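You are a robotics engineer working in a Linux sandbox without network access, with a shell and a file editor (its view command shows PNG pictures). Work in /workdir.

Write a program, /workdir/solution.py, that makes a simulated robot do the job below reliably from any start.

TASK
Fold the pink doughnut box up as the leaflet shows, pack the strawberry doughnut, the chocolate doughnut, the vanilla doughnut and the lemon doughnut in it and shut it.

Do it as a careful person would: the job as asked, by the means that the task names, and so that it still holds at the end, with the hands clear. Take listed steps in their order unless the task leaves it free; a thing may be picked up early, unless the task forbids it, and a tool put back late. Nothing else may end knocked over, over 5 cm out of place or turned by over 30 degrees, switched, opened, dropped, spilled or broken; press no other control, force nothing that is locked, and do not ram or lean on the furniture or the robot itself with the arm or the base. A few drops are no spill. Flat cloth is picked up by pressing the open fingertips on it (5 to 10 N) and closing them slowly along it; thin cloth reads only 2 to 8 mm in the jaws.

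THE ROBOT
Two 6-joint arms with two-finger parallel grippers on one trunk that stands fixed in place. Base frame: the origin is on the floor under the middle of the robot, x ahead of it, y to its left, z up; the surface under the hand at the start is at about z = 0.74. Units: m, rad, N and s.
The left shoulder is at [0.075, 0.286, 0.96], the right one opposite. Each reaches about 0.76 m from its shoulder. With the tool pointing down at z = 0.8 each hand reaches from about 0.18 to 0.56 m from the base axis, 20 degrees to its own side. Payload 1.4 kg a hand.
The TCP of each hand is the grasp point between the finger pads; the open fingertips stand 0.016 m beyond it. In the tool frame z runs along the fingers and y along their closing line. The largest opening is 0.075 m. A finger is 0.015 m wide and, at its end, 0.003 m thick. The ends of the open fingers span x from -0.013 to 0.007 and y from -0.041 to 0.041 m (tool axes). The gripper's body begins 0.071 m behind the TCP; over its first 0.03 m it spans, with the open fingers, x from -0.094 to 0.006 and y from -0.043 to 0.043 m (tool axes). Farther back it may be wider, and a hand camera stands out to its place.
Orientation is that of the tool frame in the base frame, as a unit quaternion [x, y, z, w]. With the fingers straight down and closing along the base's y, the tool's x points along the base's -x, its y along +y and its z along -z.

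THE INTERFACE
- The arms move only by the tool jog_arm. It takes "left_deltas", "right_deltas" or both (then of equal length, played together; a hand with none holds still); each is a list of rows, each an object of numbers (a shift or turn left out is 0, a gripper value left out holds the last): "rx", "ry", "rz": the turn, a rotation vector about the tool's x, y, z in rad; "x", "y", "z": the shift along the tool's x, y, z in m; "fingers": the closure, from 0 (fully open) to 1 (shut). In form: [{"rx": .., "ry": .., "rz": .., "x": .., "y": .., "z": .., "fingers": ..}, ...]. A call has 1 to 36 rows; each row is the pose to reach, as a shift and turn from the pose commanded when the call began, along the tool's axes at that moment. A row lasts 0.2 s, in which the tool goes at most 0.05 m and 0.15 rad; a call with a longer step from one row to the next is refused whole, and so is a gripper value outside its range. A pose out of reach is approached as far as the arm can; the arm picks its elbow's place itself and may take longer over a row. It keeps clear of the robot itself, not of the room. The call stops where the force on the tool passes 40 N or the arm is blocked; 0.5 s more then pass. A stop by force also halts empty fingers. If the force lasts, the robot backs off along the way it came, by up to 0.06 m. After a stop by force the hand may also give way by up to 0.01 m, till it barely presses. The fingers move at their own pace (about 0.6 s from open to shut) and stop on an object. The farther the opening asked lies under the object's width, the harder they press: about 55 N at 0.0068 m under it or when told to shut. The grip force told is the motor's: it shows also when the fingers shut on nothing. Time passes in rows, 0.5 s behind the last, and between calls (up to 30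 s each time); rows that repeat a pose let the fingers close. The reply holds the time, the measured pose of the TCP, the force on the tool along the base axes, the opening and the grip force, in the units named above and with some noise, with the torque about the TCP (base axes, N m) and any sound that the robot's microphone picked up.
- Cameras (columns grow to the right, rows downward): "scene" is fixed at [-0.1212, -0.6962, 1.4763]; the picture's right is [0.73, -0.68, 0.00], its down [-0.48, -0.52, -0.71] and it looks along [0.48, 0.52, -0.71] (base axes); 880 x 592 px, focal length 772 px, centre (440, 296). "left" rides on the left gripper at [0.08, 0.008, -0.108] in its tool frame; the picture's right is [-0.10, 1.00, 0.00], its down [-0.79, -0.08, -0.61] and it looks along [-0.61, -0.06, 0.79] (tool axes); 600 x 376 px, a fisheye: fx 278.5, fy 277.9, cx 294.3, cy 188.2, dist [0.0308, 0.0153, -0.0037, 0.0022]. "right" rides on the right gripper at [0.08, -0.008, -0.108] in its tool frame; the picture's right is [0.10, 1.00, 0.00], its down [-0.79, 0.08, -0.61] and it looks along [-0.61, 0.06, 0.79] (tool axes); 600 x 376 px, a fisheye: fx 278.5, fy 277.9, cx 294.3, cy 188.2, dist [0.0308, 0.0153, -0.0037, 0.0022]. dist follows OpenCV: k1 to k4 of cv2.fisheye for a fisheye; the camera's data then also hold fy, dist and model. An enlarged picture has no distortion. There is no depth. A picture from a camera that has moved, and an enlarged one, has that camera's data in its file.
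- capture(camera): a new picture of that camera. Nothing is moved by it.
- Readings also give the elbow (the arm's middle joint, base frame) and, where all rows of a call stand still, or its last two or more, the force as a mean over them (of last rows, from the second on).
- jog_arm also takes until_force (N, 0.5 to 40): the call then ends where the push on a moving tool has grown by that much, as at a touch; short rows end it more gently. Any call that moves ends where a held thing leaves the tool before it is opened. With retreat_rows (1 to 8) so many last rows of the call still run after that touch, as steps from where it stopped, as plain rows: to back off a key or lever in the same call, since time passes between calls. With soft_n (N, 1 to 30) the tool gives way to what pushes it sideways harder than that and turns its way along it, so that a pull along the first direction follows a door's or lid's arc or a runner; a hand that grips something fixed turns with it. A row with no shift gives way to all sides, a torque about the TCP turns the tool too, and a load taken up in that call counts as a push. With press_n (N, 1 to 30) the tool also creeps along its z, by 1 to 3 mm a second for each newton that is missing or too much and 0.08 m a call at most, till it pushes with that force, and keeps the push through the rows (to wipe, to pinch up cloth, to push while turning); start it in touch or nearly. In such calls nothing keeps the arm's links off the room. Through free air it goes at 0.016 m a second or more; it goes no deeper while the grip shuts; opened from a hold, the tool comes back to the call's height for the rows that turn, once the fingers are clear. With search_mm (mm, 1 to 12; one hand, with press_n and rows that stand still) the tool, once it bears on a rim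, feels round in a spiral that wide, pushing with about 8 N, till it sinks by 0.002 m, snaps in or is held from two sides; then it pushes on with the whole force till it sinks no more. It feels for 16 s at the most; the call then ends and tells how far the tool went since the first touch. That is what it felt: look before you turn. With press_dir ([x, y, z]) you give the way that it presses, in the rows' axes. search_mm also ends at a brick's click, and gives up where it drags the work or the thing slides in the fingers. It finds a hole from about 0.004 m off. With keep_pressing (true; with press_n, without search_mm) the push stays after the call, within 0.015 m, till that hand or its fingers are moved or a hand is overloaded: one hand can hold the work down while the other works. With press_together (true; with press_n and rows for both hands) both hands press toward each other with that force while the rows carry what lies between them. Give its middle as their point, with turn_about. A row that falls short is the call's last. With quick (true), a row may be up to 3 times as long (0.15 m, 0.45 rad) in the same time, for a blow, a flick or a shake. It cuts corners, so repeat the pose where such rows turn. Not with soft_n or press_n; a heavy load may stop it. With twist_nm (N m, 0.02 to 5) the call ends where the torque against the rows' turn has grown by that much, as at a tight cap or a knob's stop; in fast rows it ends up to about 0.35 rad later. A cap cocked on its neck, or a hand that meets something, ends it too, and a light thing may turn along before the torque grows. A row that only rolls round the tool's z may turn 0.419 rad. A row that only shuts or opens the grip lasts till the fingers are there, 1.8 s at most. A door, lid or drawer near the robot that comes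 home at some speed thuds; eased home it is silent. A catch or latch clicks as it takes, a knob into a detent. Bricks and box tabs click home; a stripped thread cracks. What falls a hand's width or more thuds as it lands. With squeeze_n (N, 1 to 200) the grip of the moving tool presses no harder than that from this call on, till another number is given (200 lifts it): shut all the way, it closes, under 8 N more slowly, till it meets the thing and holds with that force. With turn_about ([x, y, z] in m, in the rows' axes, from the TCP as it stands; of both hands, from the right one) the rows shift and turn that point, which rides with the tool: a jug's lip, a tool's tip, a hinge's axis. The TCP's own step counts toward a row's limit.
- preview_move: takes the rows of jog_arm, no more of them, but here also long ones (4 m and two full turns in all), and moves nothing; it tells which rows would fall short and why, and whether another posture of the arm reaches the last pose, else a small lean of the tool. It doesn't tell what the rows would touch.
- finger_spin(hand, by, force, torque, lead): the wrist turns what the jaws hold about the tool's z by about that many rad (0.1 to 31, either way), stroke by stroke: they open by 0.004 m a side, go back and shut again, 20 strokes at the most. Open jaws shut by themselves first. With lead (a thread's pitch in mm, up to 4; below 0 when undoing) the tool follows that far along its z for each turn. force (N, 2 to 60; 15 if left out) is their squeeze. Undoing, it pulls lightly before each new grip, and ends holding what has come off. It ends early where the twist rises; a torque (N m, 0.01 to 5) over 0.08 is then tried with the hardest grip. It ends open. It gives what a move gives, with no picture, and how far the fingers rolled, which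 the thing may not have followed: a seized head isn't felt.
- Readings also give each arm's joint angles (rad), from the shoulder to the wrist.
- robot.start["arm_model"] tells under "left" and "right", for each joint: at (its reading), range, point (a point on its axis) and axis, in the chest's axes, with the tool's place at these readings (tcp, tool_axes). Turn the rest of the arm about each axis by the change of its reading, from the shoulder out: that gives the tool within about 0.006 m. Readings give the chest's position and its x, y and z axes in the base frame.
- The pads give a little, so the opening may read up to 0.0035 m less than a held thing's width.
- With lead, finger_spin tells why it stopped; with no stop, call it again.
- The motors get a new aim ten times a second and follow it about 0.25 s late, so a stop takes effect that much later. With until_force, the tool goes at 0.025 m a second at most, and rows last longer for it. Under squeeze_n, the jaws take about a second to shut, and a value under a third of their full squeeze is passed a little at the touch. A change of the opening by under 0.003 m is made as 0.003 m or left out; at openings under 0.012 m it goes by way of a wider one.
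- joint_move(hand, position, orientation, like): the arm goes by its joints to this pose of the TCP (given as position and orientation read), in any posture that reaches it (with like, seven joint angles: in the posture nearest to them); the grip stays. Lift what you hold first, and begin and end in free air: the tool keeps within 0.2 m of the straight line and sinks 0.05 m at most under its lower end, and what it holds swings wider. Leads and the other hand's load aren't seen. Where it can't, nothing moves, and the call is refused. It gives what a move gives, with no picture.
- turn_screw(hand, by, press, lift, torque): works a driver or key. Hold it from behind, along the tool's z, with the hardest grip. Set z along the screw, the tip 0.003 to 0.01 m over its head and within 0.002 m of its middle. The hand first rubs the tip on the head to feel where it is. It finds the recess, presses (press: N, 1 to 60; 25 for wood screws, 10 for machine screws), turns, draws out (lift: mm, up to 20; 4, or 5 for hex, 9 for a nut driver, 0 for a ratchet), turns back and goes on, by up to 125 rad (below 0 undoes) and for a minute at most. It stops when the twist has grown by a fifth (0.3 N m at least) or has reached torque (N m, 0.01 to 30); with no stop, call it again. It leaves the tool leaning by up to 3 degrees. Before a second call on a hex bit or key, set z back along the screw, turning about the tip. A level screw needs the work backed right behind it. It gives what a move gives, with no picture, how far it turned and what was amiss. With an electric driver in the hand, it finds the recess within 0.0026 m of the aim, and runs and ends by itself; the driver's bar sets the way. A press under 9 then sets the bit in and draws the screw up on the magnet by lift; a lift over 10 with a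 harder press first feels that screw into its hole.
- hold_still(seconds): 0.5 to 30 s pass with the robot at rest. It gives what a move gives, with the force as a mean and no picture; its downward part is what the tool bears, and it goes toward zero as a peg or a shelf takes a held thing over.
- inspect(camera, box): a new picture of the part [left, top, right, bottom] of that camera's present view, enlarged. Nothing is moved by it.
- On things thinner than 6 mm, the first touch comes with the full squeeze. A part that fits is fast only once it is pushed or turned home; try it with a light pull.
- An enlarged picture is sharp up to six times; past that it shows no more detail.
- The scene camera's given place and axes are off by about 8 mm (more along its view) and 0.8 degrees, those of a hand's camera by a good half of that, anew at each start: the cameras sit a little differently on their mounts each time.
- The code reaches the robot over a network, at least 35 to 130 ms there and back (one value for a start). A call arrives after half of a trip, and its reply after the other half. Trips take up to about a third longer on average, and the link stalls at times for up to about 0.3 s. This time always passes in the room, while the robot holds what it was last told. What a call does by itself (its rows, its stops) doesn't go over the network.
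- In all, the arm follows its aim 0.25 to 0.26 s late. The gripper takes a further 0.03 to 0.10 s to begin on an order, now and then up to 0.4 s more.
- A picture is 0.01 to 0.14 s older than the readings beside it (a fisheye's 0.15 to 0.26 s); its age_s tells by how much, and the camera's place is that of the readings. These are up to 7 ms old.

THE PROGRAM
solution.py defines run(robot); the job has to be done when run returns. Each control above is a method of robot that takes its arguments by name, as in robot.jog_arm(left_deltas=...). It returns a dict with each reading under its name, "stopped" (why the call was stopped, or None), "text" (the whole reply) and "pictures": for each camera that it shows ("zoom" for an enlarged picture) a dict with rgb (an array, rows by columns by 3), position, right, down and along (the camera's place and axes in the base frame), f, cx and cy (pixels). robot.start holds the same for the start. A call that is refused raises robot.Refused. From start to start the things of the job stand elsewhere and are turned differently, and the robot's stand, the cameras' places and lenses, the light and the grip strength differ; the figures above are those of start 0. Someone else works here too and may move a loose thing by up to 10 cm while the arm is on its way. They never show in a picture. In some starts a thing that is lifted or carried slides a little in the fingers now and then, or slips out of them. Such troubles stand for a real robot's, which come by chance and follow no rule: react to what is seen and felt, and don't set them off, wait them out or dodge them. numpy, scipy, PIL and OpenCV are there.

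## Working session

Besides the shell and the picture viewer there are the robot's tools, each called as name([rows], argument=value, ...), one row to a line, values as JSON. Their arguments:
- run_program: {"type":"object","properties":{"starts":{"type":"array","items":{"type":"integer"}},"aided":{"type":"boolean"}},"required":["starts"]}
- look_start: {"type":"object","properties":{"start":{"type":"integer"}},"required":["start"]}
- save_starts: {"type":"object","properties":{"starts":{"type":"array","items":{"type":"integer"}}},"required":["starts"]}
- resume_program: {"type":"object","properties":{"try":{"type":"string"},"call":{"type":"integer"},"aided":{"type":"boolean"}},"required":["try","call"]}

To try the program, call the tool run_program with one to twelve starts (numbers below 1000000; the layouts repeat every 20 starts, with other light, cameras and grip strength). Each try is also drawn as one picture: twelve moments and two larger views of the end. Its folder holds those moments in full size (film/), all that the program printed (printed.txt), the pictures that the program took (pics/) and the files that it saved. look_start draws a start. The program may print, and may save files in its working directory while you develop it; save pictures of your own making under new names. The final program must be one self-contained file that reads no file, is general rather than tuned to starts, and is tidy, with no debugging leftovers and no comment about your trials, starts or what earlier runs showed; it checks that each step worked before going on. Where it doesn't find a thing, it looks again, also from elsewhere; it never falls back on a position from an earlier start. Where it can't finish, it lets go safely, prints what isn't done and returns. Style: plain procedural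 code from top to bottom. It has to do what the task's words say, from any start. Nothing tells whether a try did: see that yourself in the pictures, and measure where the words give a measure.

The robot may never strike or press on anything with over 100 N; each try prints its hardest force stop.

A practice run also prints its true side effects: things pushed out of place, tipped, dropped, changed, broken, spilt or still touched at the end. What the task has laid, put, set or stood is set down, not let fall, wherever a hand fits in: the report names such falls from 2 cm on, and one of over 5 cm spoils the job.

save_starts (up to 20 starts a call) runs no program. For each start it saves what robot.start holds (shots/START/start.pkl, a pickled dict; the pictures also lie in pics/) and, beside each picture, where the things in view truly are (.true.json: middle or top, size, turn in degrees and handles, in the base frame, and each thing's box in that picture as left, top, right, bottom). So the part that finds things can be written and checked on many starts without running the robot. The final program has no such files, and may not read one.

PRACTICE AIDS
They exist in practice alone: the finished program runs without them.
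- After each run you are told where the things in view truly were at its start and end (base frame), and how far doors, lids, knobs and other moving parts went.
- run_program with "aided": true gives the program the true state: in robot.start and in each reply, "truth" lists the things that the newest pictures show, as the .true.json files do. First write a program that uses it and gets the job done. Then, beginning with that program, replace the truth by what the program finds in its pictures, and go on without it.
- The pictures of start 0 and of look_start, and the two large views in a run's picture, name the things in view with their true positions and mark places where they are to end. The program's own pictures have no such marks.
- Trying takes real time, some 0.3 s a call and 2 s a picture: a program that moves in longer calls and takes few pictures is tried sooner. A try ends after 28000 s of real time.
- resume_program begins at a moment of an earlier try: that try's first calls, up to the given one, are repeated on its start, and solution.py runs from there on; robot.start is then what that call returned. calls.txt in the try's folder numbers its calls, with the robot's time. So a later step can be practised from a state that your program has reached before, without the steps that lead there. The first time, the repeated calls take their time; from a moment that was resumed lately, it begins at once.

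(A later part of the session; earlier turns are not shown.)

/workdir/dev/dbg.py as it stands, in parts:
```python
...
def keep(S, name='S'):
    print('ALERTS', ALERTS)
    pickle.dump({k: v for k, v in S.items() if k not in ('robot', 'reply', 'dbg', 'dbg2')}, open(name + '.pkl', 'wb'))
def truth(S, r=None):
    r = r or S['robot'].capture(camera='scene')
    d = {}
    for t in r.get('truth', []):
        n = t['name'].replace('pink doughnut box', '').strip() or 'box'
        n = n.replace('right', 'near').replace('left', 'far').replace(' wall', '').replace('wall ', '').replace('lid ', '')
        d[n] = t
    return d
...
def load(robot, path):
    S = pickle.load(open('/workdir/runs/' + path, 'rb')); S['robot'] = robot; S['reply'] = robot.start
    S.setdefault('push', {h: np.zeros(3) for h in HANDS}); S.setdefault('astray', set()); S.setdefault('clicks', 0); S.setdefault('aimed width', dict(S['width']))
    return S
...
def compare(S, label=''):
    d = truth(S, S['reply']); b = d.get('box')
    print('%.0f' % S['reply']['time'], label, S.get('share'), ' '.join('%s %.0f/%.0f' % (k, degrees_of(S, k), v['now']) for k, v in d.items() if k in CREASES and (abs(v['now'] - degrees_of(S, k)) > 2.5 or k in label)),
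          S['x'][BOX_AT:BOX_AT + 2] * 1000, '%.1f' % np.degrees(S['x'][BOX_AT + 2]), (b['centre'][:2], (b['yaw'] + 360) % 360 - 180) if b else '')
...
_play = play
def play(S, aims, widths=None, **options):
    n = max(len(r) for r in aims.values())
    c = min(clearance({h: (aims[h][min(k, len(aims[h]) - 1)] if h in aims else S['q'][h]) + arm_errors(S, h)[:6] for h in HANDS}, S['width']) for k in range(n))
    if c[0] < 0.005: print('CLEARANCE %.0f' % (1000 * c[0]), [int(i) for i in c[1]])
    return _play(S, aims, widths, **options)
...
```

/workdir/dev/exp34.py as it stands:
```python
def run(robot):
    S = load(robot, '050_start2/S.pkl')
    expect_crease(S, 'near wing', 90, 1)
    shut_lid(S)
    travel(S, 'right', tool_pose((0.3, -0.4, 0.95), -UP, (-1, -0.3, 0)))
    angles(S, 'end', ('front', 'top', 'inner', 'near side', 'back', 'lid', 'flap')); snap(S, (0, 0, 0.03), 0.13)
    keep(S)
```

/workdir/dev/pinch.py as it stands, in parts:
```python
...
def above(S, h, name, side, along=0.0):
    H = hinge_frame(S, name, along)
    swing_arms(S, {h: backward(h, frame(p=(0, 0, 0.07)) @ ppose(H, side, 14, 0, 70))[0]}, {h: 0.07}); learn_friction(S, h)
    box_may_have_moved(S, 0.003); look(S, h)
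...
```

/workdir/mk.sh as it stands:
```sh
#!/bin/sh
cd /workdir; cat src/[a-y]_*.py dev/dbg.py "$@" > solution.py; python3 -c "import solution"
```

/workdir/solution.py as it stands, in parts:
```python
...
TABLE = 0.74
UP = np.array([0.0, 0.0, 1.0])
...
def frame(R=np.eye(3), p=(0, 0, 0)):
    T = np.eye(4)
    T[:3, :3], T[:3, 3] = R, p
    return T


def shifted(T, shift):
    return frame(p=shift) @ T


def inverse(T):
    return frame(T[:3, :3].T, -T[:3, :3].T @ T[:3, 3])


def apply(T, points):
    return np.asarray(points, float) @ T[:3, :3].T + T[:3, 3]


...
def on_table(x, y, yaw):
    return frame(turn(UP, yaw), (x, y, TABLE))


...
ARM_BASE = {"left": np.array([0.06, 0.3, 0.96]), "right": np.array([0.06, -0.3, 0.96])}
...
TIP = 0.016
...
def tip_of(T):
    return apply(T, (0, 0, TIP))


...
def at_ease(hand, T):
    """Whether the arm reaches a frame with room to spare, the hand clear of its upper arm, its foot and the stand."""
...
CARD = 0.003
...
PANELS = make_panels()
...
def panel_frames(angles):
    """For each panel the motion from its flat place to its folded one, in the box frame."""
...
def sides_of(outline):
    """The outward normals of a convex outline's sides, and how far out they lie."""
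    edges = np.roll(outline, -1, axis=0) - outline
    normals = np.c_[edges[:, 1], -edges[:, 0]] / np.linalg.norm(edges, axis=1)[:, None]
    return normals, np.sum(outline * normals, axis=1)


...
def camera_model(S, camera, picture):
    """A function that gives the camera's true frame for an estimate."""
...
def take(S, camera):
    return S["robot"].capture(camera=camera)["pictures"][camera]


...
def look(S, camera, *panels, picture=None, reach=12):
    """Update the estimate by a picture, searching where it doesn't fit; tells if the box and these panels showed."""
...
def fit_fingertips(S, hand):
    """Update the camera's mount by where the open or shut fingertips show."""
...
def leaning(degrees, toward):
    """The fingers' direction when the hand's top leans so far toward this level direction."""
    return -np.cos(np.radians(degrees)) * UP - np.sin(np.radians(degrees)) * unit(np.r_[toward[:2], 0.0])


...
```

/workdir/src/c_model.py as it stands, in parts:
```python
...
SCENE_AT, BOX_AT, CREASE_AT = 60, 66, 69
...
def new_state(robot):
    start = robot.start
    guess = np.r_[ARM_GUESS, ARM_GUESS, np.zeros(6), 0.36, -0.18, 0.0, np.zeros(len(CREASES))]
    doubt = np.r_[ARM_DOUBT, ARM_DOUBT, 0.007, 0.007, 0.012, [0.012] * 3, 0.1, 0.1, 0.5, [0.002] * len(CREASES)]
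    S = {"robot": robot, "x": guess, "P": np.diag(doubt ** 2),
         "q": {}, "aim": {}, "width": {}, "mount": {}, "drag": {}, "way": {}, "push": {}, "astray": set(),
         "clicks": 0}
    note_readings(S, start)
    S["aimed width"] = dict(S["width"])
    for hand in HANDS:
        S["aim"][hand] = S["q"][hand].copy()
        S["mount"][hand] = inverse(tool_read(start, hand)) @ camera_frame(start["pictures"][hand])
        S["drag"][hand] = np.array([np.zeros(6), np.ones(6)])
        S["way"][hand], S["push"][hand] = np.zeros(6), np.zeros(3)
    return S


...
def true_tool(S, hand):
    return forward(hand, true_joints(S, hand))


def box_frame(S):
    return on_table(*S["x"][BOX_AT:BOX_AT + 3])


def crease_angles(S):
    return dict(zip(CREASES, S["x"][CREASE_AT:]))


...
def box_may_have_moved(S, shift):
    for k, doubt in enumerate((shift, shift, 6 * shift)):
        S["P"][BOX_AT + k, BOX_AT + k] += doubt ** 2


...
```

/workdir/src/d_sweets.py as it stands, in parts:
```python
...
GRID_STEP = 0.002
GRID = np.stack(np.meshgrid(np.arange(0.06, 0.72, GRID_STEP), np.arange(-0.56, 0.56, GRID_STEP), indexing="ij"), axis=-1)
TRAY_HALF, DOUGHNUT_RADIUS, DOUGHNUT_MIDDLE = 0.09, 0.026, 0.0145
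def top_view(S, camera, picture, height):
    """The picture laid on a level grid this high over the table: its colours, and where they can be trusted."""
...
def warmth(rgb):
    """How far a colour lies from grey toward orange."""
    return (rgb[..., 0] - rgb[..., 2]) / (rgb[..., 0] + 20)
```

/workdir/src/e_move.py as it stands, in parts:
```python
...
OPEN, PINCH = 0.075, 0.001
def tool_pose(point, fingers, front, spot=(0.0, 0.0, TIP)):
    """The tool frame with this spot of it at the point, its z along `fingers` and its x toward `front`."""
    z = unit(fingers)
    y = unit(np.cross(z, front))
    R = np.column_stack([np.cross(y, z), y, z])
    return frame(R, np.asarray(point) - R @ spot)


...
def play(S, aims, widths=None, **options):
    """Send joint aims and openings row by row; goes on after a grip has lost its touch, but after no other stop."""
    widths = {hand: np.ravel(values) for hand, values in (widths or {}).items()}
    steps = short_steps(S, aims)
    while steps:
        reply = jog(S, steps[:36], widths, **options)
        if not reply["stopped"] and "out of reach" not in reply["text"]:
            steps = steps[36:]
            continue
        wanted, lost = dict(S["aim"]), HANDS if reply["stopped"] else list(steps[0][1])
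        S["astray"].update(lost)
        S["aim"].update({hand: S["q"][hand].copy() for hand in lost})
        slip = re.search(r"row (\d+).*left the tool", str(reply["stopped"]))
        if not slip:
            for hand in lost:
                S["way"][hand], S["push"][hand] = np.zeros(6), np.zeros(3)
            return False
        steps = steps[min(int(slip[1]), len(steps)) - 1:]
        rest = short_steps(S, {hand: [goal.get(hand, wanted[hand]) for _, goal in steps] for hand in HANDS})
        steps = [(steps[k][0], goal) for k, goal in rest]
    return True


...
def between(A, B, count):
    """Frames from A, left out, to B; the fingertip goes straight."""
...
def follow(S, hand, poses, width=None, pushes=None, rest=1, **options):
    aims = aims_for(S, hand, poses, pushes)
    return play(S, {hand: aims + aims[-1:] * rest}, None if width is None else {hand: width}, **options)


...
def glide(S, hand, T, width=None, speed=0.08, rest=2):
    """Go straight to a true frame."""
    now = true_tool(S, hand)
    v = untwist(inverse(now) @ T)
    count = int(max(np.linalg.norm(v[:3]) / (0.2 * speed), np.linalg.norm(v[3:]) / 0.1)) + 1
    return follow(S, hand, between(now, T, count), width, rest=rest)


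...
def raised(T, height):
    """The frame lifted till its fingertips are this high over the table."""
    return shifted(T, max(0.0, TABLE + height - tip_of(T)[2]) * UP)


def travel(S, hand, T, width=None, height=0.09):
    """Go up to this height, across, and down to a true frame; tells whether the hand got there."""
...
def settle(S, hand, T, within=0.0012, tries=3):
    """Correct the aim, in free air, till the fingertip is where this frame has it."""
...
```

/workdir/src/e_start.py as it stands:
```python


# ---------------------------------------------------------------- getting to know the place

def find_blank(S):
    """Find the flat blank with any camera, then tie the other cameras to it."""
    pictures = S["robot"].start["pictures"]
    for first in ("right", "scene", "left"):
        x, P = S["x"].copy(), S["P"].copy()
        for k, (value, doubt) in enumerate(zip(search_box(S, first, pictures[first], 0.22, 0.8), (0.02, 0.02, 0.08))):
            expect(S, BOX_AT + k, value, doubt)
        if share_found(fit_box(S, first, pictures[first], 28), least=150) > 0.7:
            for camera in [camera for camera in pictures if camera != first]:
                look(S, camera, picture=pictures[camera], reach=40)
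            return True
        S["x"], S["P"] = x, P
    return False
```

View /workdir/m.png

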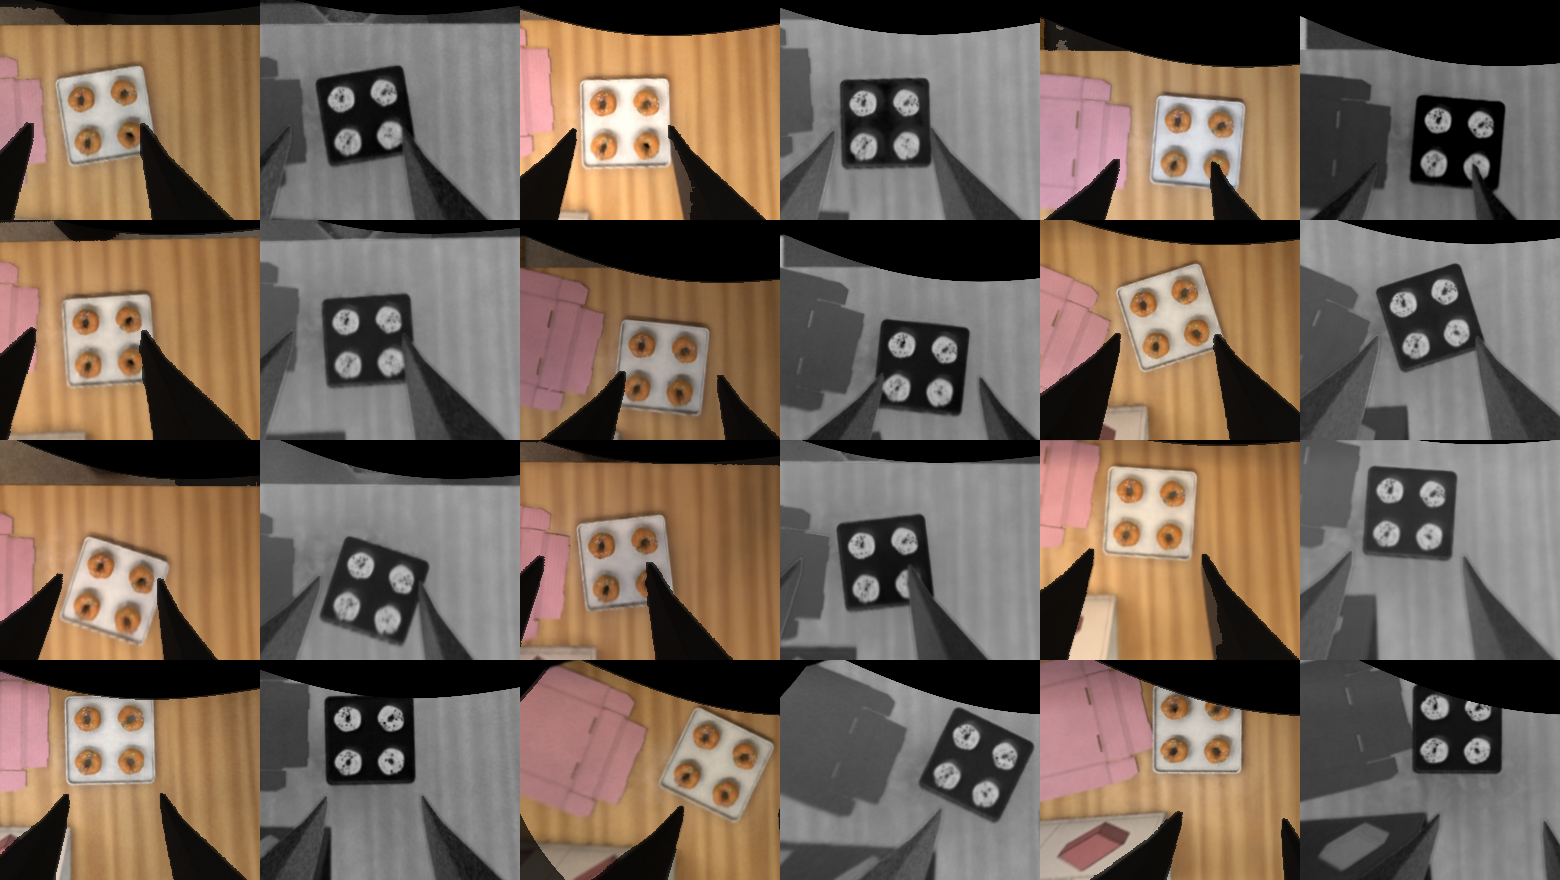

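```bash
cd /workdir && cat >> src/d_sweets.py <<'E'


def offsets(reach):
    """The grid's x and y within this reach of a middle cell."""
    steps = GRID_STEP * np.arange(-int(reach / GRID_STEP), int(reach / GRID_STEP) + 1)
    return np.meshgrid(steps, steps, indexing="ij")


def mean_over(image, clear, shape):
    """For each cell the image's mean over the clear part of a shape laid there, and the share that is clear."""
    total, share = (cv2.filter2D(np.float32(layer), -1, np.float32(shape / shape.sum()), borderType=cv2.BORDER_CONSTANT)
                    for layer in (image * clear, clear))
    return total / np.maximum(share, 0.01), share


def see_tray(S, camera, picture):
    """The corners of the grey tray, or None."""
    rgb, clear = top_view(S, camera, picture, 0.006)
    x, y = offsets(1.7 * TRAY_HALF)
    best = (0.3, None)
    for yaw in np.radians(np.arange(-45, 45, 5)):
        out = np.maximum(np.abs(x * np.cos(yaw) + y * np.sin(yaw)), np.abs(y * np.cos(yaw) - x * np.sin(yaw))) - TRAY_HALF
        (rim, a), (table, b) = (mean_over(warmth(rgb), clear, np.abs(out - band) < 0.006) for band in (-0.007, 0.007))
        score = (table - rim) * (np.minimum(a, b) > 0.55)
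        if score.max() > best[0]:
            corners = TRAY_HALF * np.array([(1, 1, 0), (1, -1, 0), (-1, -1, 0), (-1, 1, 0)])
            best = score.max(), apply(on_table(*GRID.reshape(-1, 2)[score.argmax()], yaw), corners)[:, :2]
    return best[1]


def see_doughnuts(S, camera, picture):
    """The middles of the rings that are more orange than the table, the plainest first."""
    rgb, clear = top_view(S, camera, picture, DOUGHNUT_MIDDLE)
    orange = warmth(rgb)
    wood = S["wood"].setdefault(camera, np.median(orange[clear & (orange > 0.33)]))
    dough = np.clip((orange - wood - 0.03) / 0.07, 0, 1)
    radius = np.hypot(*offsets(0.04))
    (ring, a), (around, b) = (mean_over(dough, clear, (radius > low) & (radius < high))
                              for low, high in ((0.011, 0.024), (0.03, 0.038)))
    score = (ring - around) * (a > 0.6) * (b > 0.4)
    middles = []
    S["dbg2"] = (rgb, clear, dough, score.copy())  #dev
    while score.max() > 0.4:
        cell = np.unravel_index(score.argmax(), score.shape)
        distance = np.linalg.norm(GRID - GRID[cell], axis=2)
        weight = np.maximum(score - 0.8 * score[cell], 0) * (distance < 0.015)
        middles.append(np.tensordot(weight, GRID, 2) / weight.sum())
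        score[distance < 0.04] = 0
    return middles
E
sed -i 's/"clicks": 0}/"clicks": 0, "wood": {}}/' src/c_model.py; sed -i "s/S.setdefault('clicks', 0);/S.setdefault('clicks', 0); S.setdefault('wood', {});/" dev/dbg.py; ./mk.sh dev/exp34.py
cat > a.py <<'E'
from solution import *
import json, time
SS=pickle.load(open('dev/starts.pkl','rb'))
for n in range(20):
    st=pickle.load(open('shots/%d/start.pkl'%n,'rb')); S=SS[n]; S['wood']={}
    T=json.load(open('shots/%d/pics/000_scene.true.json'%n))['things']
    D=np.array([t['centre'][:2] for t in T if t['name'].endswith(' doughnut')]); tr=[t for t in T if 'tray' in t['name']][0]; a=np.radians(tr['yaw'])
    miny=tr['centre'][1]-0.09*(abs(np.cos(a))+abs(np.sin(a))); out=[]
    for cam in ('left','scene'):
        t=time.time(); c=see_tray(S,cam,st['pictures'][cam]); M=see_doughnuts(S,cam,st['pictures'][cam])
        sc=S['dbg2'][3]; far=np.linalg.norm(GRID[:,:,None]-D,axis=3).min(axis=2)>0.045
        out.append('tray %s | wood %.2f err %s best %.2f false %.2f'%('-' if c is None else '%.0f'%(1000*(c[:,1].min()-miny)),S['wood'][cam],[int(1000*np.linalg.norm(D-m,axis=1).min()) for m in M],sc.max(),sc[far].max()))
    print(n,*out,'%.1f'%(time.time()-t))
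E
python3 a.py
```

```text
0 tray 2 | wood 0.45 err [5, 345, 6, 7, 7, 510, 384] best 0.68 false 0.66 tray - | wood 0.46 err [8, 6, 8] best 0.82 false 0.19 0.8
1 tray - | wood 0.49 err [321, 6, 6, 4, 368, 5] best 0.67 false 0.67 tray -1 | wood 0.43 err [7, 6] best 0.64 false 0.22 0.7
2 tray -8 | wood 0.41 err [12, 8, 9, 11, 487] best 0.69 false 0.41 tray - | wood 0.41 err [10] best 0.53 false 0.28 0.7
3 tray - | wood 0.48 err [2, 357, 4, 3, 2] best 0.63 false 0.62 tray -4 | wood 0.45 err [5, 2, 3] best 0.77 false 0.20 0.7
4 tray 1 | wood 0.46 err [319, 2, 0, 2, 2] best 0.79 false 0.79 tray - | wood 0.46 err [2, 1] best 0.74 false 0.25 0.7
5 tray - | wood 0.49 err [12, 13, 12, 11] best 0.71 false 0.12 tray - | wood 0.48 err [15] best 0.72 false 0.29 0.7
6 tray - | wood 0.49 err [2, 2, 321, 2, 414, 2] best 0.62 false 0.46 tray - | wood 0.46 err [4, 4] best 0.68 false 0.20 0.7
7 tray 3 | wood 0.48 err [2, 344, 4, 390] best 0.64 false 0.64 tray - | wood 0.43 err [5, 2, 621, 647] best 0.60 false 0.46 0.7
8 tray - | wood 0.51 err [7, 6, 5, 6] best 0.74 false 0.12 tray - | wood 0.47 err [5, 4, 4, 5] best 0.87 false 0.38 0.7
9 tray 0 | wood 0.44 err [1, 0, 2, 1] best 0.81 false 0.23 tray - | wood 0.43 err [1, 1, 0, 1] best 0.86 false 0.23 0.7
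10 tray - | wood 0.48 err [1, 0, 2, 2] best 0.71 false 0.12 tray - | wood 0.49 err [0, 1, 0] best 0.68 false 0.34 0.7
11 tray - | wood 0.45 err [6, 4, 1, 4] best 0.73 false 0.17 tray - | wood 0.46 err [2] best 0.54 false 0.24 0.8
12 tray - | wood 0.48 err [7, 8, 363, 5, 549, 7] best 0.56 false 0.46 tray - | wood 0.42 err [3, 8] best 0.60 false 0.18 0.7
13 tray - | wood 0.48 err [9, 8, 8, 8] best 0.76 false 0.08 tray - | wood 0.48 err [8, 8, 5, 7] best 0.64 false 0.17 0.7
14 tray - | wood 0.45 err [6, 4, 3, 5, 296] best 0.76 false 0.48 tray -3 | wood 0.46 err [5, 4, 5] best 0.72 false 0.14 0.7
15 tray - | wood 0.44 err [4, 2, 5, 2] best 0.74 false 0.13 tray -2 | wood 0.41 err [5, 2, 4, 3] best 0.67 false 0.18 0.7
16 tray - | wood 0.47 err [5, 5, 4, 6] best 0.62 false 0.15 tray -2 | wood 0.46 err [4, 4, 5] best 0.58 false 0.15 0.7
17 tray - | wood 0.51 err [4, 4, 353, 3, 323, 397] best 0.60 false 0.50 tray - | wood 0.48 err [4, 3, 2] best 0.69 false 0.12 0.7
18 tray - | wood 0.47 err [10, 10, 13, 8] best 0.73 false 0.24 tray - | wood 0.48 err [10, 10, 11, 9] best 0.77 false 0.13 0.7
19 tray -2 | wood 0.39 err [7, 3, 5, 305, 5, 350] best 0.72 false 0.58 tray - | wood 0.45 err [5] best 0.72 false 0.14 0.7
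```

```bash
cd /workdir && cat > a.py <<'E'
from solution import *
from PIL import Image
SS=pickle.load(open('dev/starts.pkl','rb')); tiles=[]
for n in (0,4,12):
    st=pickle.load(open('shots/%d/start.pkl'%n,'rb')); S=SS[n]; S['wood']={}
    M=see_doughnuts(S,'left',st['pictures']['left']); rgb,clear,dough,sc=S['dbg2']
    a=np.ascontiguousarray((rgb*(0.3+0.7*clear[...,None])).astype(np.uint8))
    for m in M: cv2.circle(a,tuple(((m-GRID[0,0])/GRID_STEP).astype(int)[::-1].tolist()),15,(0,255,0),1)
    tiles.append(np.hstack([a,(255*dough*clear)[...,None].repeat(3,2).astype(np.uint8)]))
Image.fromarray(np.vstack(tiles)).save('m.png')
E
python3 a.py
```

```text
(no output)
```

View /workdir/m.png

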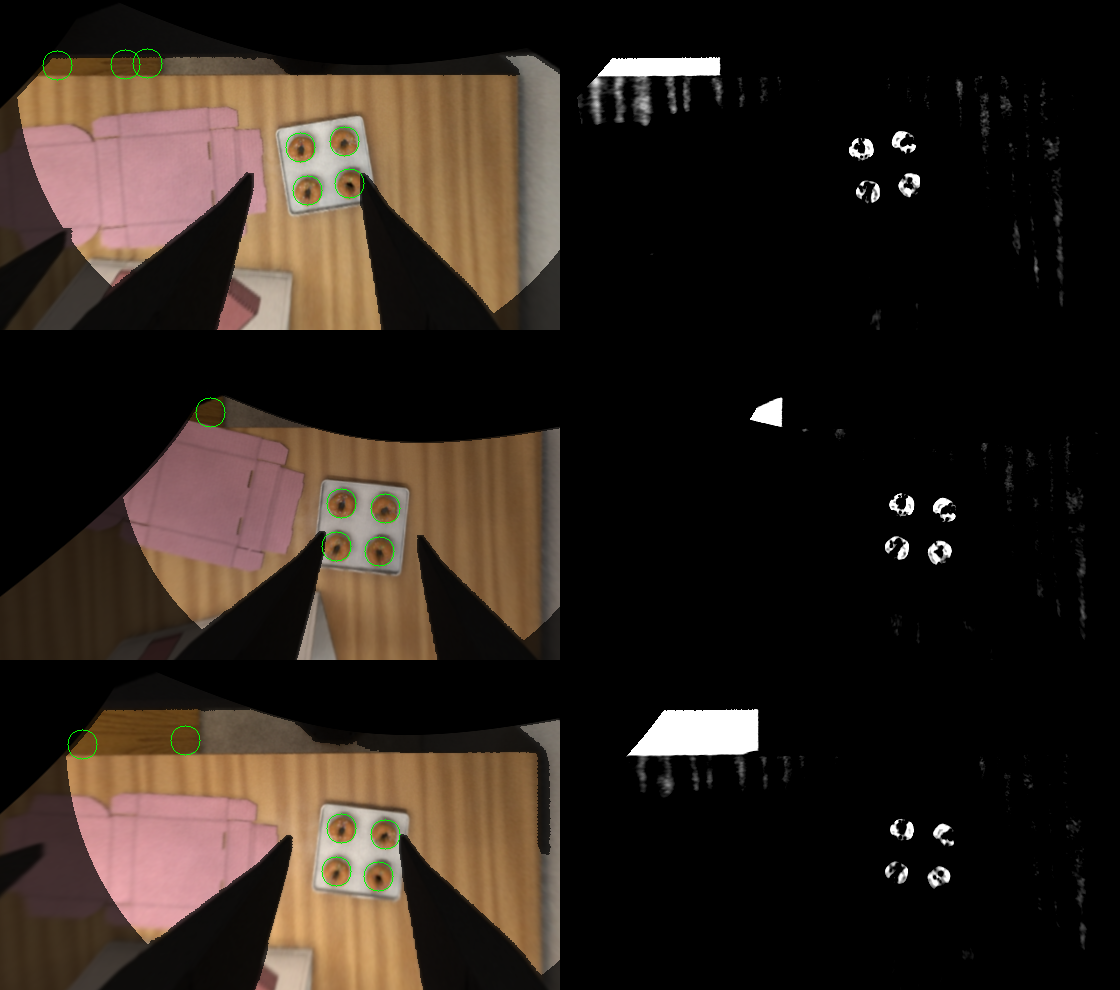

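```bash
cd /workdir && python3 - <<'E'
p='src/d_sweets.py'; s=open(p).read()
s=s[:s.index('def see_doughnuts')]+'''def see_doughnuts(S, camera, picture):
    """The middles of the orange rings that have a dark hole, the plainest first."""
    rgb, clear = top_view(S, camera, picture, DOUGHNUT_MIDDLE)
    orange, bright = warmth(rgb), cv2.GaussianBlur(rgb[..., 0], (0, 0), 0.8)
    wood = S["wood"].setdefault(camera, np.median(orange[clear & (orange > 0.33)]))
    radius = np.hypot(*offsets(0.04))
    ring, around = (radius > 0.012) & (radius < 0.026), (radius > 0.028) & (radius < 0.038)
    (dough, a), (ground, b) = (mean_over(np.clip(orange - wood, -0.12, 0.14), clear, shape) for shape in (ring, around))
    darkest = cv2.erode(np.where(clear, bright, 255), np.uint8(np.hypot(*offsets(0.008)) < 0.009))
    hole = 1 - darkest / (mean_over(bright, clear, ring)[0] + 1)
    score = (dough - ground) * (dough > 0.01) * (hole > 0.2) * (a > 0.65) * (b > 0.5)
    middles = []
    S["dbg2"] = (rgb, clear, dough, score.copy(), hole)  #dev
    while score.max() > 0.04:
        cell = np.unravel_index(score.argmax(), score.shape)
        distance = np.linalg.norm(GRID - GRID[cell], axis=2)
        weight = np.maximum(score - 0.85 * score[cell], 0) * (distance < 0.015)
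        middles.append(np.tensordot(weight, GRID, 2) / weight.sum())
        score[distance < 0.04] = 0
    return middles
'''
s=s.replace("best = (0.3, None)","best = (0.2, None)")
open(p,'w').write(s)
p='src/e_move.py'; s=open(p).read()
s=s.replace('''def play(S, aims, widths=None, **options):
    """Send joint aims and openings row by row; goes on after a grip has lost its touch, but after no other stop."""''','''def play(S, aims, widths=None, **options):
    """Send joint aims and openings row by row; goes on after a grip on card has lost its touch, but after no other stop."""''')
s=s.replace("        if not slip:\n","        if not slip or S[\"carrying\"]:\n")
open(p,'w').write(s)
E
sed -i 's/"wood": {}}/"carrying": False, "wood": {}}/' src/c_model.py; sed -i "s/S.setdefault('wood', {});/S.setdefault('wood', {}); S.setdefault('carrying', False);/" dev/dbg.py
cat >> src/e_start.py <<'E'


def park(S, hand, height=0.2):
    """Put a hand aside, high over its own part of the table."""
    return travel(S, hand, tool_pose((0.34, 0.24 if hand == "left" else -0.42, TABLE + 0.24), -UP, (-1, 0, 0)), height=height)


def look_down(S, hand, point, height=0.17):
    """Bring the open hand over a point of the table and take a picture; None if it can't get there."""
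    for lean, ahead in product((0, 15, 30, 42), (-0.035, 0.0, 0.035, -0.08)):
        fingers = leaning(lean, (0, ARM_BASE[hand][1] - point[1] + 1e-6))
        T = tool_pose((point[0] + ahead, point[1], TABLE + 0.17), fingers, (-1, 0, 0))
        if at_ease(hand, T):
            return take(S, hand) if travel(S, hand, T, OPEN, height) else None
    return None


def find_tray(S):
    """Note the tray's corners, from the start's pictures or else from above."""
    for camera in ("left", "scene"):
        S["tray"] = see_tray(S, camera, S["robot"].start["pictures"][camera])
        if S["tray"] is not None:
            return True
    for point in ((0.35, 0.15), (0.45, 0.2), (0.33, 0.3), (0.42, 0.05)):
        picture = look_down(S, "left", point)
        S["tray"] = picture and see_tray(S, "left", picture)
        if S["tray"] is not None:
            return True
    return False


def calibrate_arm(S, hand, middle):
    """Learn an arm's errors from pictures of the blank, taken in various postures around a point of the table."""
    s = 1 if hand == "left" else -1
    views = (((0, 60, 140), 20, (0, 1), (-1, 0)), ((-30, 60, 100), 30, (-1, 1), (0, 1)),
             ((20, 40, 90), 30, (0.3, 1), (0.7, 1)), ((-40, 40, 85), 25, (-1, 0.5), (-1, -0.2)))
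    for k, ((x, y, z), lean, toward, front) in enumerate(views):
        T = tool_pose(np.r_[middle, TABLE] + np.array([x, s * y, z]) / 1000,
                      leaning(lean, (toward[0], s * toward[1])), (front[0], s * front[1], 0))
        if at_ease(hand, T) and travel(S, hand, T, OPEN if k < 3 else 0.0):
            seen = look(S, hand, reach=28)
            if k % 2:
                seen = fit_fingertips(S, hand)
            compare(S, 'cal %s %d %s' % (hand, k, seen))  #dev
E
cat > src/j_pack.py <<'E'


# ---------------------------------------------------------------- packing the doughnuts

GENTLE_SQUEEZE, CARRY_HEIGHT = 3.0, 0.07
PLACES = np.array([(0.04, -0.04), (-0.04, -0.04), (0.04, 0.036), (-0.04, 0.036)])


def doughnut_grip(middle, bearing, lean):
    """Jaws on either side of a doughnut; the hand's top leans toward its camera, which stands at this bearing."""
    way = np.array([np.cos(np.radians(bearing)), np.sin(np.radians(bearing)), 0.0])
    height = TABLE + DOUGHNUT_MIDDLE + 0.008 * np.sin(np.radians(lean))
    return tool_pose(np.r_[middle, height], leaning(lean, way), way, (-0.005, 0, 0.008))


def hand_outline(width):
    """Points on the outer edges of the fingers and on the underside of the camera, in the tool frame."""
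    depths = np.arange(0, 0.088, 0.004)
    thickness = np.interp(depths, (0, 0.028, 0.064, 0.087), (0.002, 0.007, 0.022, 0.028))
    fingers = [(x, side * (width / 2 + share * t), TIP - depth) for depth, t in zip(depths, thickness)
               for x, share in ((0.005, 1.0), (-0.01 - 0.97 * depth, 0.4)) for side in (-1, 1)]
    return np.array(fingers + list(product(np.arange(0.066, 0.1, 0.008), np.arange(-0.024, 0.025, 0.008), (-0.095,))))


def gap_around(S, T, width, others):
    """How far a hand at this frame keeps from the box's walls and lid and from these doughnuts."""
    points = apply(T, hand_outline(width))
    gaps = [np.max([np.linalg.norm(points[:, :2] - middle, axis=1) - DOUGHNUT_RADIUS,
                    points[:, 2] - TABLE - 0.027], axis=0).min() for middle in others]
    for name, F in panel_frames(crease_angles(S)).items():
        if name != "floor":
            flat = apply(inverse(box_frame(S) @ F), points)
            normals, limits = sides_of(PANELS[name]["outline"])
            beyond = np.maximum((flat[:, :2] @ normals.T - limits).max(axis=1), 0)
            gaps.append(np.hypot(beyond, flat[:, 2] - CARD / 2).min() - CARD / 2)
    return min(gaps)


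def best_bearing(S, hand, middle, lean, width, others):
    """The bearing at which this hand has most room at a doughnut: its worth, and the bearing."""
    home = np.degrees(np.arctan2(*(ARM_BASE[hand][:2] - middle)[::-1]))
    best = (-np.inf, 0.0)
    for off in range(-90, 91, 15):
        T = doughnut_grip(middle, home + off, lean)
        if at_ease(hand, T) and at_ease(hand, raised(T, CARRY_HEIGHT)):
            best = max(best, (min(gap_around(S, T, width, others), 0.012) - 2e-5 * abs(off), home + off))
    return best


def plan_carry(S, hands, middle, place, others):
    """The hand, its lean, and its bearings where it takes a doughnut and where it sets it down; or None."""
    plans = []
    for hand, lean in product(hands, (0, 10, 20, 26, 32)):
        (a, taking), (b, setting) = (best_bearing(S, hand, point, lean, width, others)
                                     for point, width in ((middle, 0.07), (place, 0.062)))
        plans.append((min(a, b) + 0.1 * (a + b) - 1e-4 * lean - 0.004 * (hand != hands[0]), hand, lean, taking, setting))
    print('plan', max(plans))  #dev
    return max(plans)[1:] if max(plans)[0] > -0.01 else None


def take_doughnut(S, hand, middle, bearing, lean):
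    """Look at a doughnut from close by, and close the jaws on it gently; tells whether they hold it."""
    for _ in range(3):
        if not travel(S, hand, raised(doughnut_grip(middle, bearing, lean), 0.06), OPEN, CARRY_HEIGHT):
            return False
        seen = see_doughnuts(S, hand, take(S, hand))
        before, middle = middle, min(seen, key=lambda point: np.linalg.norm(point - middle), default=None)
        if middle is None or np.linalg.norm(middle - before) > 0.045:
            return False
        if np.linalg.norm(middle - before) < 0.012:
            break
    T = doughnut_grip(middle, bearing, lean)
    glide(S, hand, raised(T, 0.034), 0.07)
    settle(S, hand, raised(T, 0.034), 0.002, 2)
    if not (glide(S, hand, T, speed=0.05) and play(S, {hand: [S["aim"][hand]] * 9}, {hand: 0.0}, squeeze_n=GENTLE_SQUEEZE)):
        return False
    sweets(S, 'gripped', hand, middle)  #dev
    return 0.04 < S["width"][hand] < 0.062


def set_doughnut(S, hand, place, bearing, lean):
    """Carry the held doughnut to a place of the box and lower it to the floor; tells whether it was held so far."""
    def grip():
        return doughnut_grip(apply(box_frame(S), np.r_[place, 0])[:2], bearing, lean)

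    if not (travel(S, hand, raised(grip(), CARRY_HEIGHT), height=CARRY_HEIGHT) and S["width"][hand] > 0.04):
        return False
    box_may_have_moved(S, 0.003)
    if not look(S, hand):
        return False
    compare(S, 'over box')  #dev
    done = glide(S, hand, raised(grip(), CARRY_HEIGHT), rest=0) and glide(S, hand, shifted(grip(), -0.001 * UP), speed=0.05)
    sweets(S, 'down', hand, grip()[:2, 3])  #dev
    return done


def carry_doughnut(S, hand, middle, place, lean, taking, setting):
    S["carrying"] = True
    if take_doughnut(S, hand, middle, taking, lean):
        set_doughnut(S, hand, place, setting, lean)
    S["carrying"] = False
    play(S, {hand: [S["aim"][hand]] * 4}, {hand: min(max(S["width"][hand], 0.05) + 0.011, OPEN)}, squeeze_n=200)
    T = true_tool(S, hand)
    follow(S, hand, between(T, raised(T, CARRY_HEIGHT), 5))
    sweets(S, 'left', hand, T[:2, 3])  #dev
E
cat >> dev/dbg.py <<'E'
def sweets(S, label, hand, middle):
    r = S['reply']; d = truth(S); D = [v for k, v in d.items() if k.endswith(' doughnut')]
    v = min(D, key=lambda v: np.linalg.norm(np.array(v['centre'][:2]) - middle)) if D else None
    print('%.0f' % r['time'], label, 'w %.1f' % (1000 * S['width'][hand]), r[hand + '_gripper_force'], 'tip', 1000 * (tip_of(true_tool(S, hand)) - np.r_[middle, TABLE]), *([v['name'][:4], 1000 * (np.array(v['centre']) - np.r_[middle, TABLE]), v['tilt']] if v else []))
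E
cat > dev/exp35.py <<'E'
def run(robot):
    S = new_state(robot)
    S['scene0'] = {k: v for k, v in robot.start['pictures']['scene'].items() if k != 'rgb'}
    print(find_blank(S), find_tray(S), S['tray'][:, 1].min())
    park(S, 'right')
    calibrate_arm(S, 'left', np.array([0.37, max(S['x'][BOX_AT + 1] + 0.1, -0.12)]))
    views = []
    def view(hand, point):
        p = look_down(S, hand, point) if point is not None else take(S, hand)
        if p is None: return []
        M = see_doughnuts(S, hand, p)
        views.append((hand, p, camera_model(S, hand, p)(S['x']), [v['centre'] for k, v in truth(S).items() if k.endswith(' doughnut')], dict(S['wood'])))
        print('view', [np.round(m * 1000) for m in M]); return M
    c = S['tray'].mean(axis=0)
    M = view('left', c)
    goal = c + (0.0, 0.135) if c[1] < 0.17 else c + (0.0, -0.125)
    for m, place in ((M[0], apply(inverse(box_frame(S)), np.r_[goal, TABLE])[:2]), (M[1], np.array([-0.04, 0.17]))):
        plan = plan_carry(S, ('left',), m, apply(box_frame(S), np.r_[place, 0])[:2], [o for o in M if o is not m])
        if plan: carry_doughnut(S, plan[0], m, place, *plan[1:]); view('left', None)
    for d in ((0, 0), (0.06, 0.05), (-0.04, -0.08)): view('left', goal + d)
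    p = take(S, 'scene'); see_doughnuts(S, 'scene', p)
    views.append(('scene', p, camera_model(S, 'scene', p)(S['x']), views[-1][3], dict(S['wood'])))
    pickle.dump(views, open('views.pkl', 'wb'))
    keep(S)
E
./mk.sh dev/exp35.py
cat > a.py <<'E'
from solution import *
import json, time
SS=pickle.load(open('dev/starts.pkl','rb'))
for n in range(20):
    st=pickle.load(open('shots/%d/start.pkl'%n,'rb')); S=SS[n]; S['wood']={}
    T=json.load(open('shots/%d/pics/000_scene.true.json'%n))['things']
    D=np.array([t['centre'][:2] for t in T if t['name'].endswith(' doughnut')]); tr=[t for t in T if 'tray' in t['name']][0]; a=np.radians(tr['yaw'])
    miny=tr['centre'][1]-0.09*(abs(np.cos(a))+abs(np.sin(a))); out=[]
    for cam in ('left','scene'):
        t=time.time(); c=see_tray(S,cam,st['pictures'][cam]); M=see_doughnuts(S,cam,st['pictures'][cam])
        sc=S['dbg2'][3]; far=np.linalg.norm(GRID[:,:,None]-D,axis=3).min(axis=2)>0.045
        out.append('tray %s | %s %.2f false %.2f'%('-' if c is None else '%.0f'%(1000*(c[:,1].min()-miny)),[int(1000*np.linalg.norm(D-m,axis=1).min()) for m in M],sc.max(),sc[far].max()))
    print(n,*out)
E
python3 a.py
```

```text
0 tray 2 | [6, 8, 8, 8, 338] 0.18 false 0.07 tray - | [7, 7, 8] 0.20 false 0.00
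1 tray -1 | [5, 5, 3, 5, 315, 386, 352] 0.18 false 0.09 tray -1 | [4, 5, 176] 0.18 false 0.05
2 tray -8 | [9, 12, 10, 19] 0.17 false 0.04 tray -2 | [11, 199] 0.14 false 0.05
3 tray -4 | [3, 1, 1, 2, 347, 555, 412] 0.18 false 0.07 tray -4 | [5, 2, 2] 0.19 false 0.00
4 tray 1 | [2, 1, 3, 2, 319] 0.18 false 0.14 tray -1 | [2, 2] 0.18 false 0.02
5 tray -6 | [11, 12, 11, 10] 0.19 false -0.00 tray - | [12] 0.19 false -0.00
6 tray -2 | [0, 1, 1, 2] 0.17 false 0.04 tray - | [3, 188] 0.17 false 0.06
7 tray 3 | [3, 5, 4, 335] 0.18 false 0.06 tray - | [0, 642, 611] 0.13 false 0.08
8 tray -6 | [6, 5, 5, 4] 0.19 false 0.00 tray -2 | [6, 4, 4, 4] 0.20 false 0.03
9 tray 0 | [0, 0, 1, 1] 0.19 false -0.00 tray -2 | [0, 1, 1, 1] 0.21 false 0.01
10 tray -3 | [2, 1, 2, 2] 0.18 false 0.00 tray -1 | [0, 1, 1] 0.18 false 0.02
11 tray -3 | [5, 4, 4, 3] 0.19 false -0.00 tray - | [3, 602] 0.16 false 0.04
12 tray -0 | [6, 7, 6, 5] 0.16 false 0.04 tray - | [4, 5, 177, 275] 0.16 false 0.06
13 tray -3 | [9, 8, 9, 9] 0.19 false 0.00 tray -1 | [9, 9, 7, 8] 0.17 false -0.00
14 tray -3 | [4, 5, 4, 1, 291] 0.19 false 0.09 tray -3 | [5, 4] 0.18 false 0.00
15 tray -2 | [2, 5, 3, 5] 0.20 false 0.00 tray -2 | [5, 4, 5, 4] 0.17 false -0.00
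16 tray -4 | [6, 6, 6, 5] 0.17 false 0.00 tray -2 | [5, 5, 6] 0.16 false 0.00
17 tray -3 | [3, 3, 4, 2, 315, 339] 0.17 false 0.04 tray 1 | [3, 1, 1] 0.18 false 0.01
18 tray 4 | [10, 9, 11, 8] 0.18 false 0.02 tray 6 | [9, 9, 10, 8] 0.19 false -0.00
19 tray -2 | [4, 7, 6, 6, 302, 352] 0.19 false 0.07 tray - | [6] 0.18 false 0.01
```

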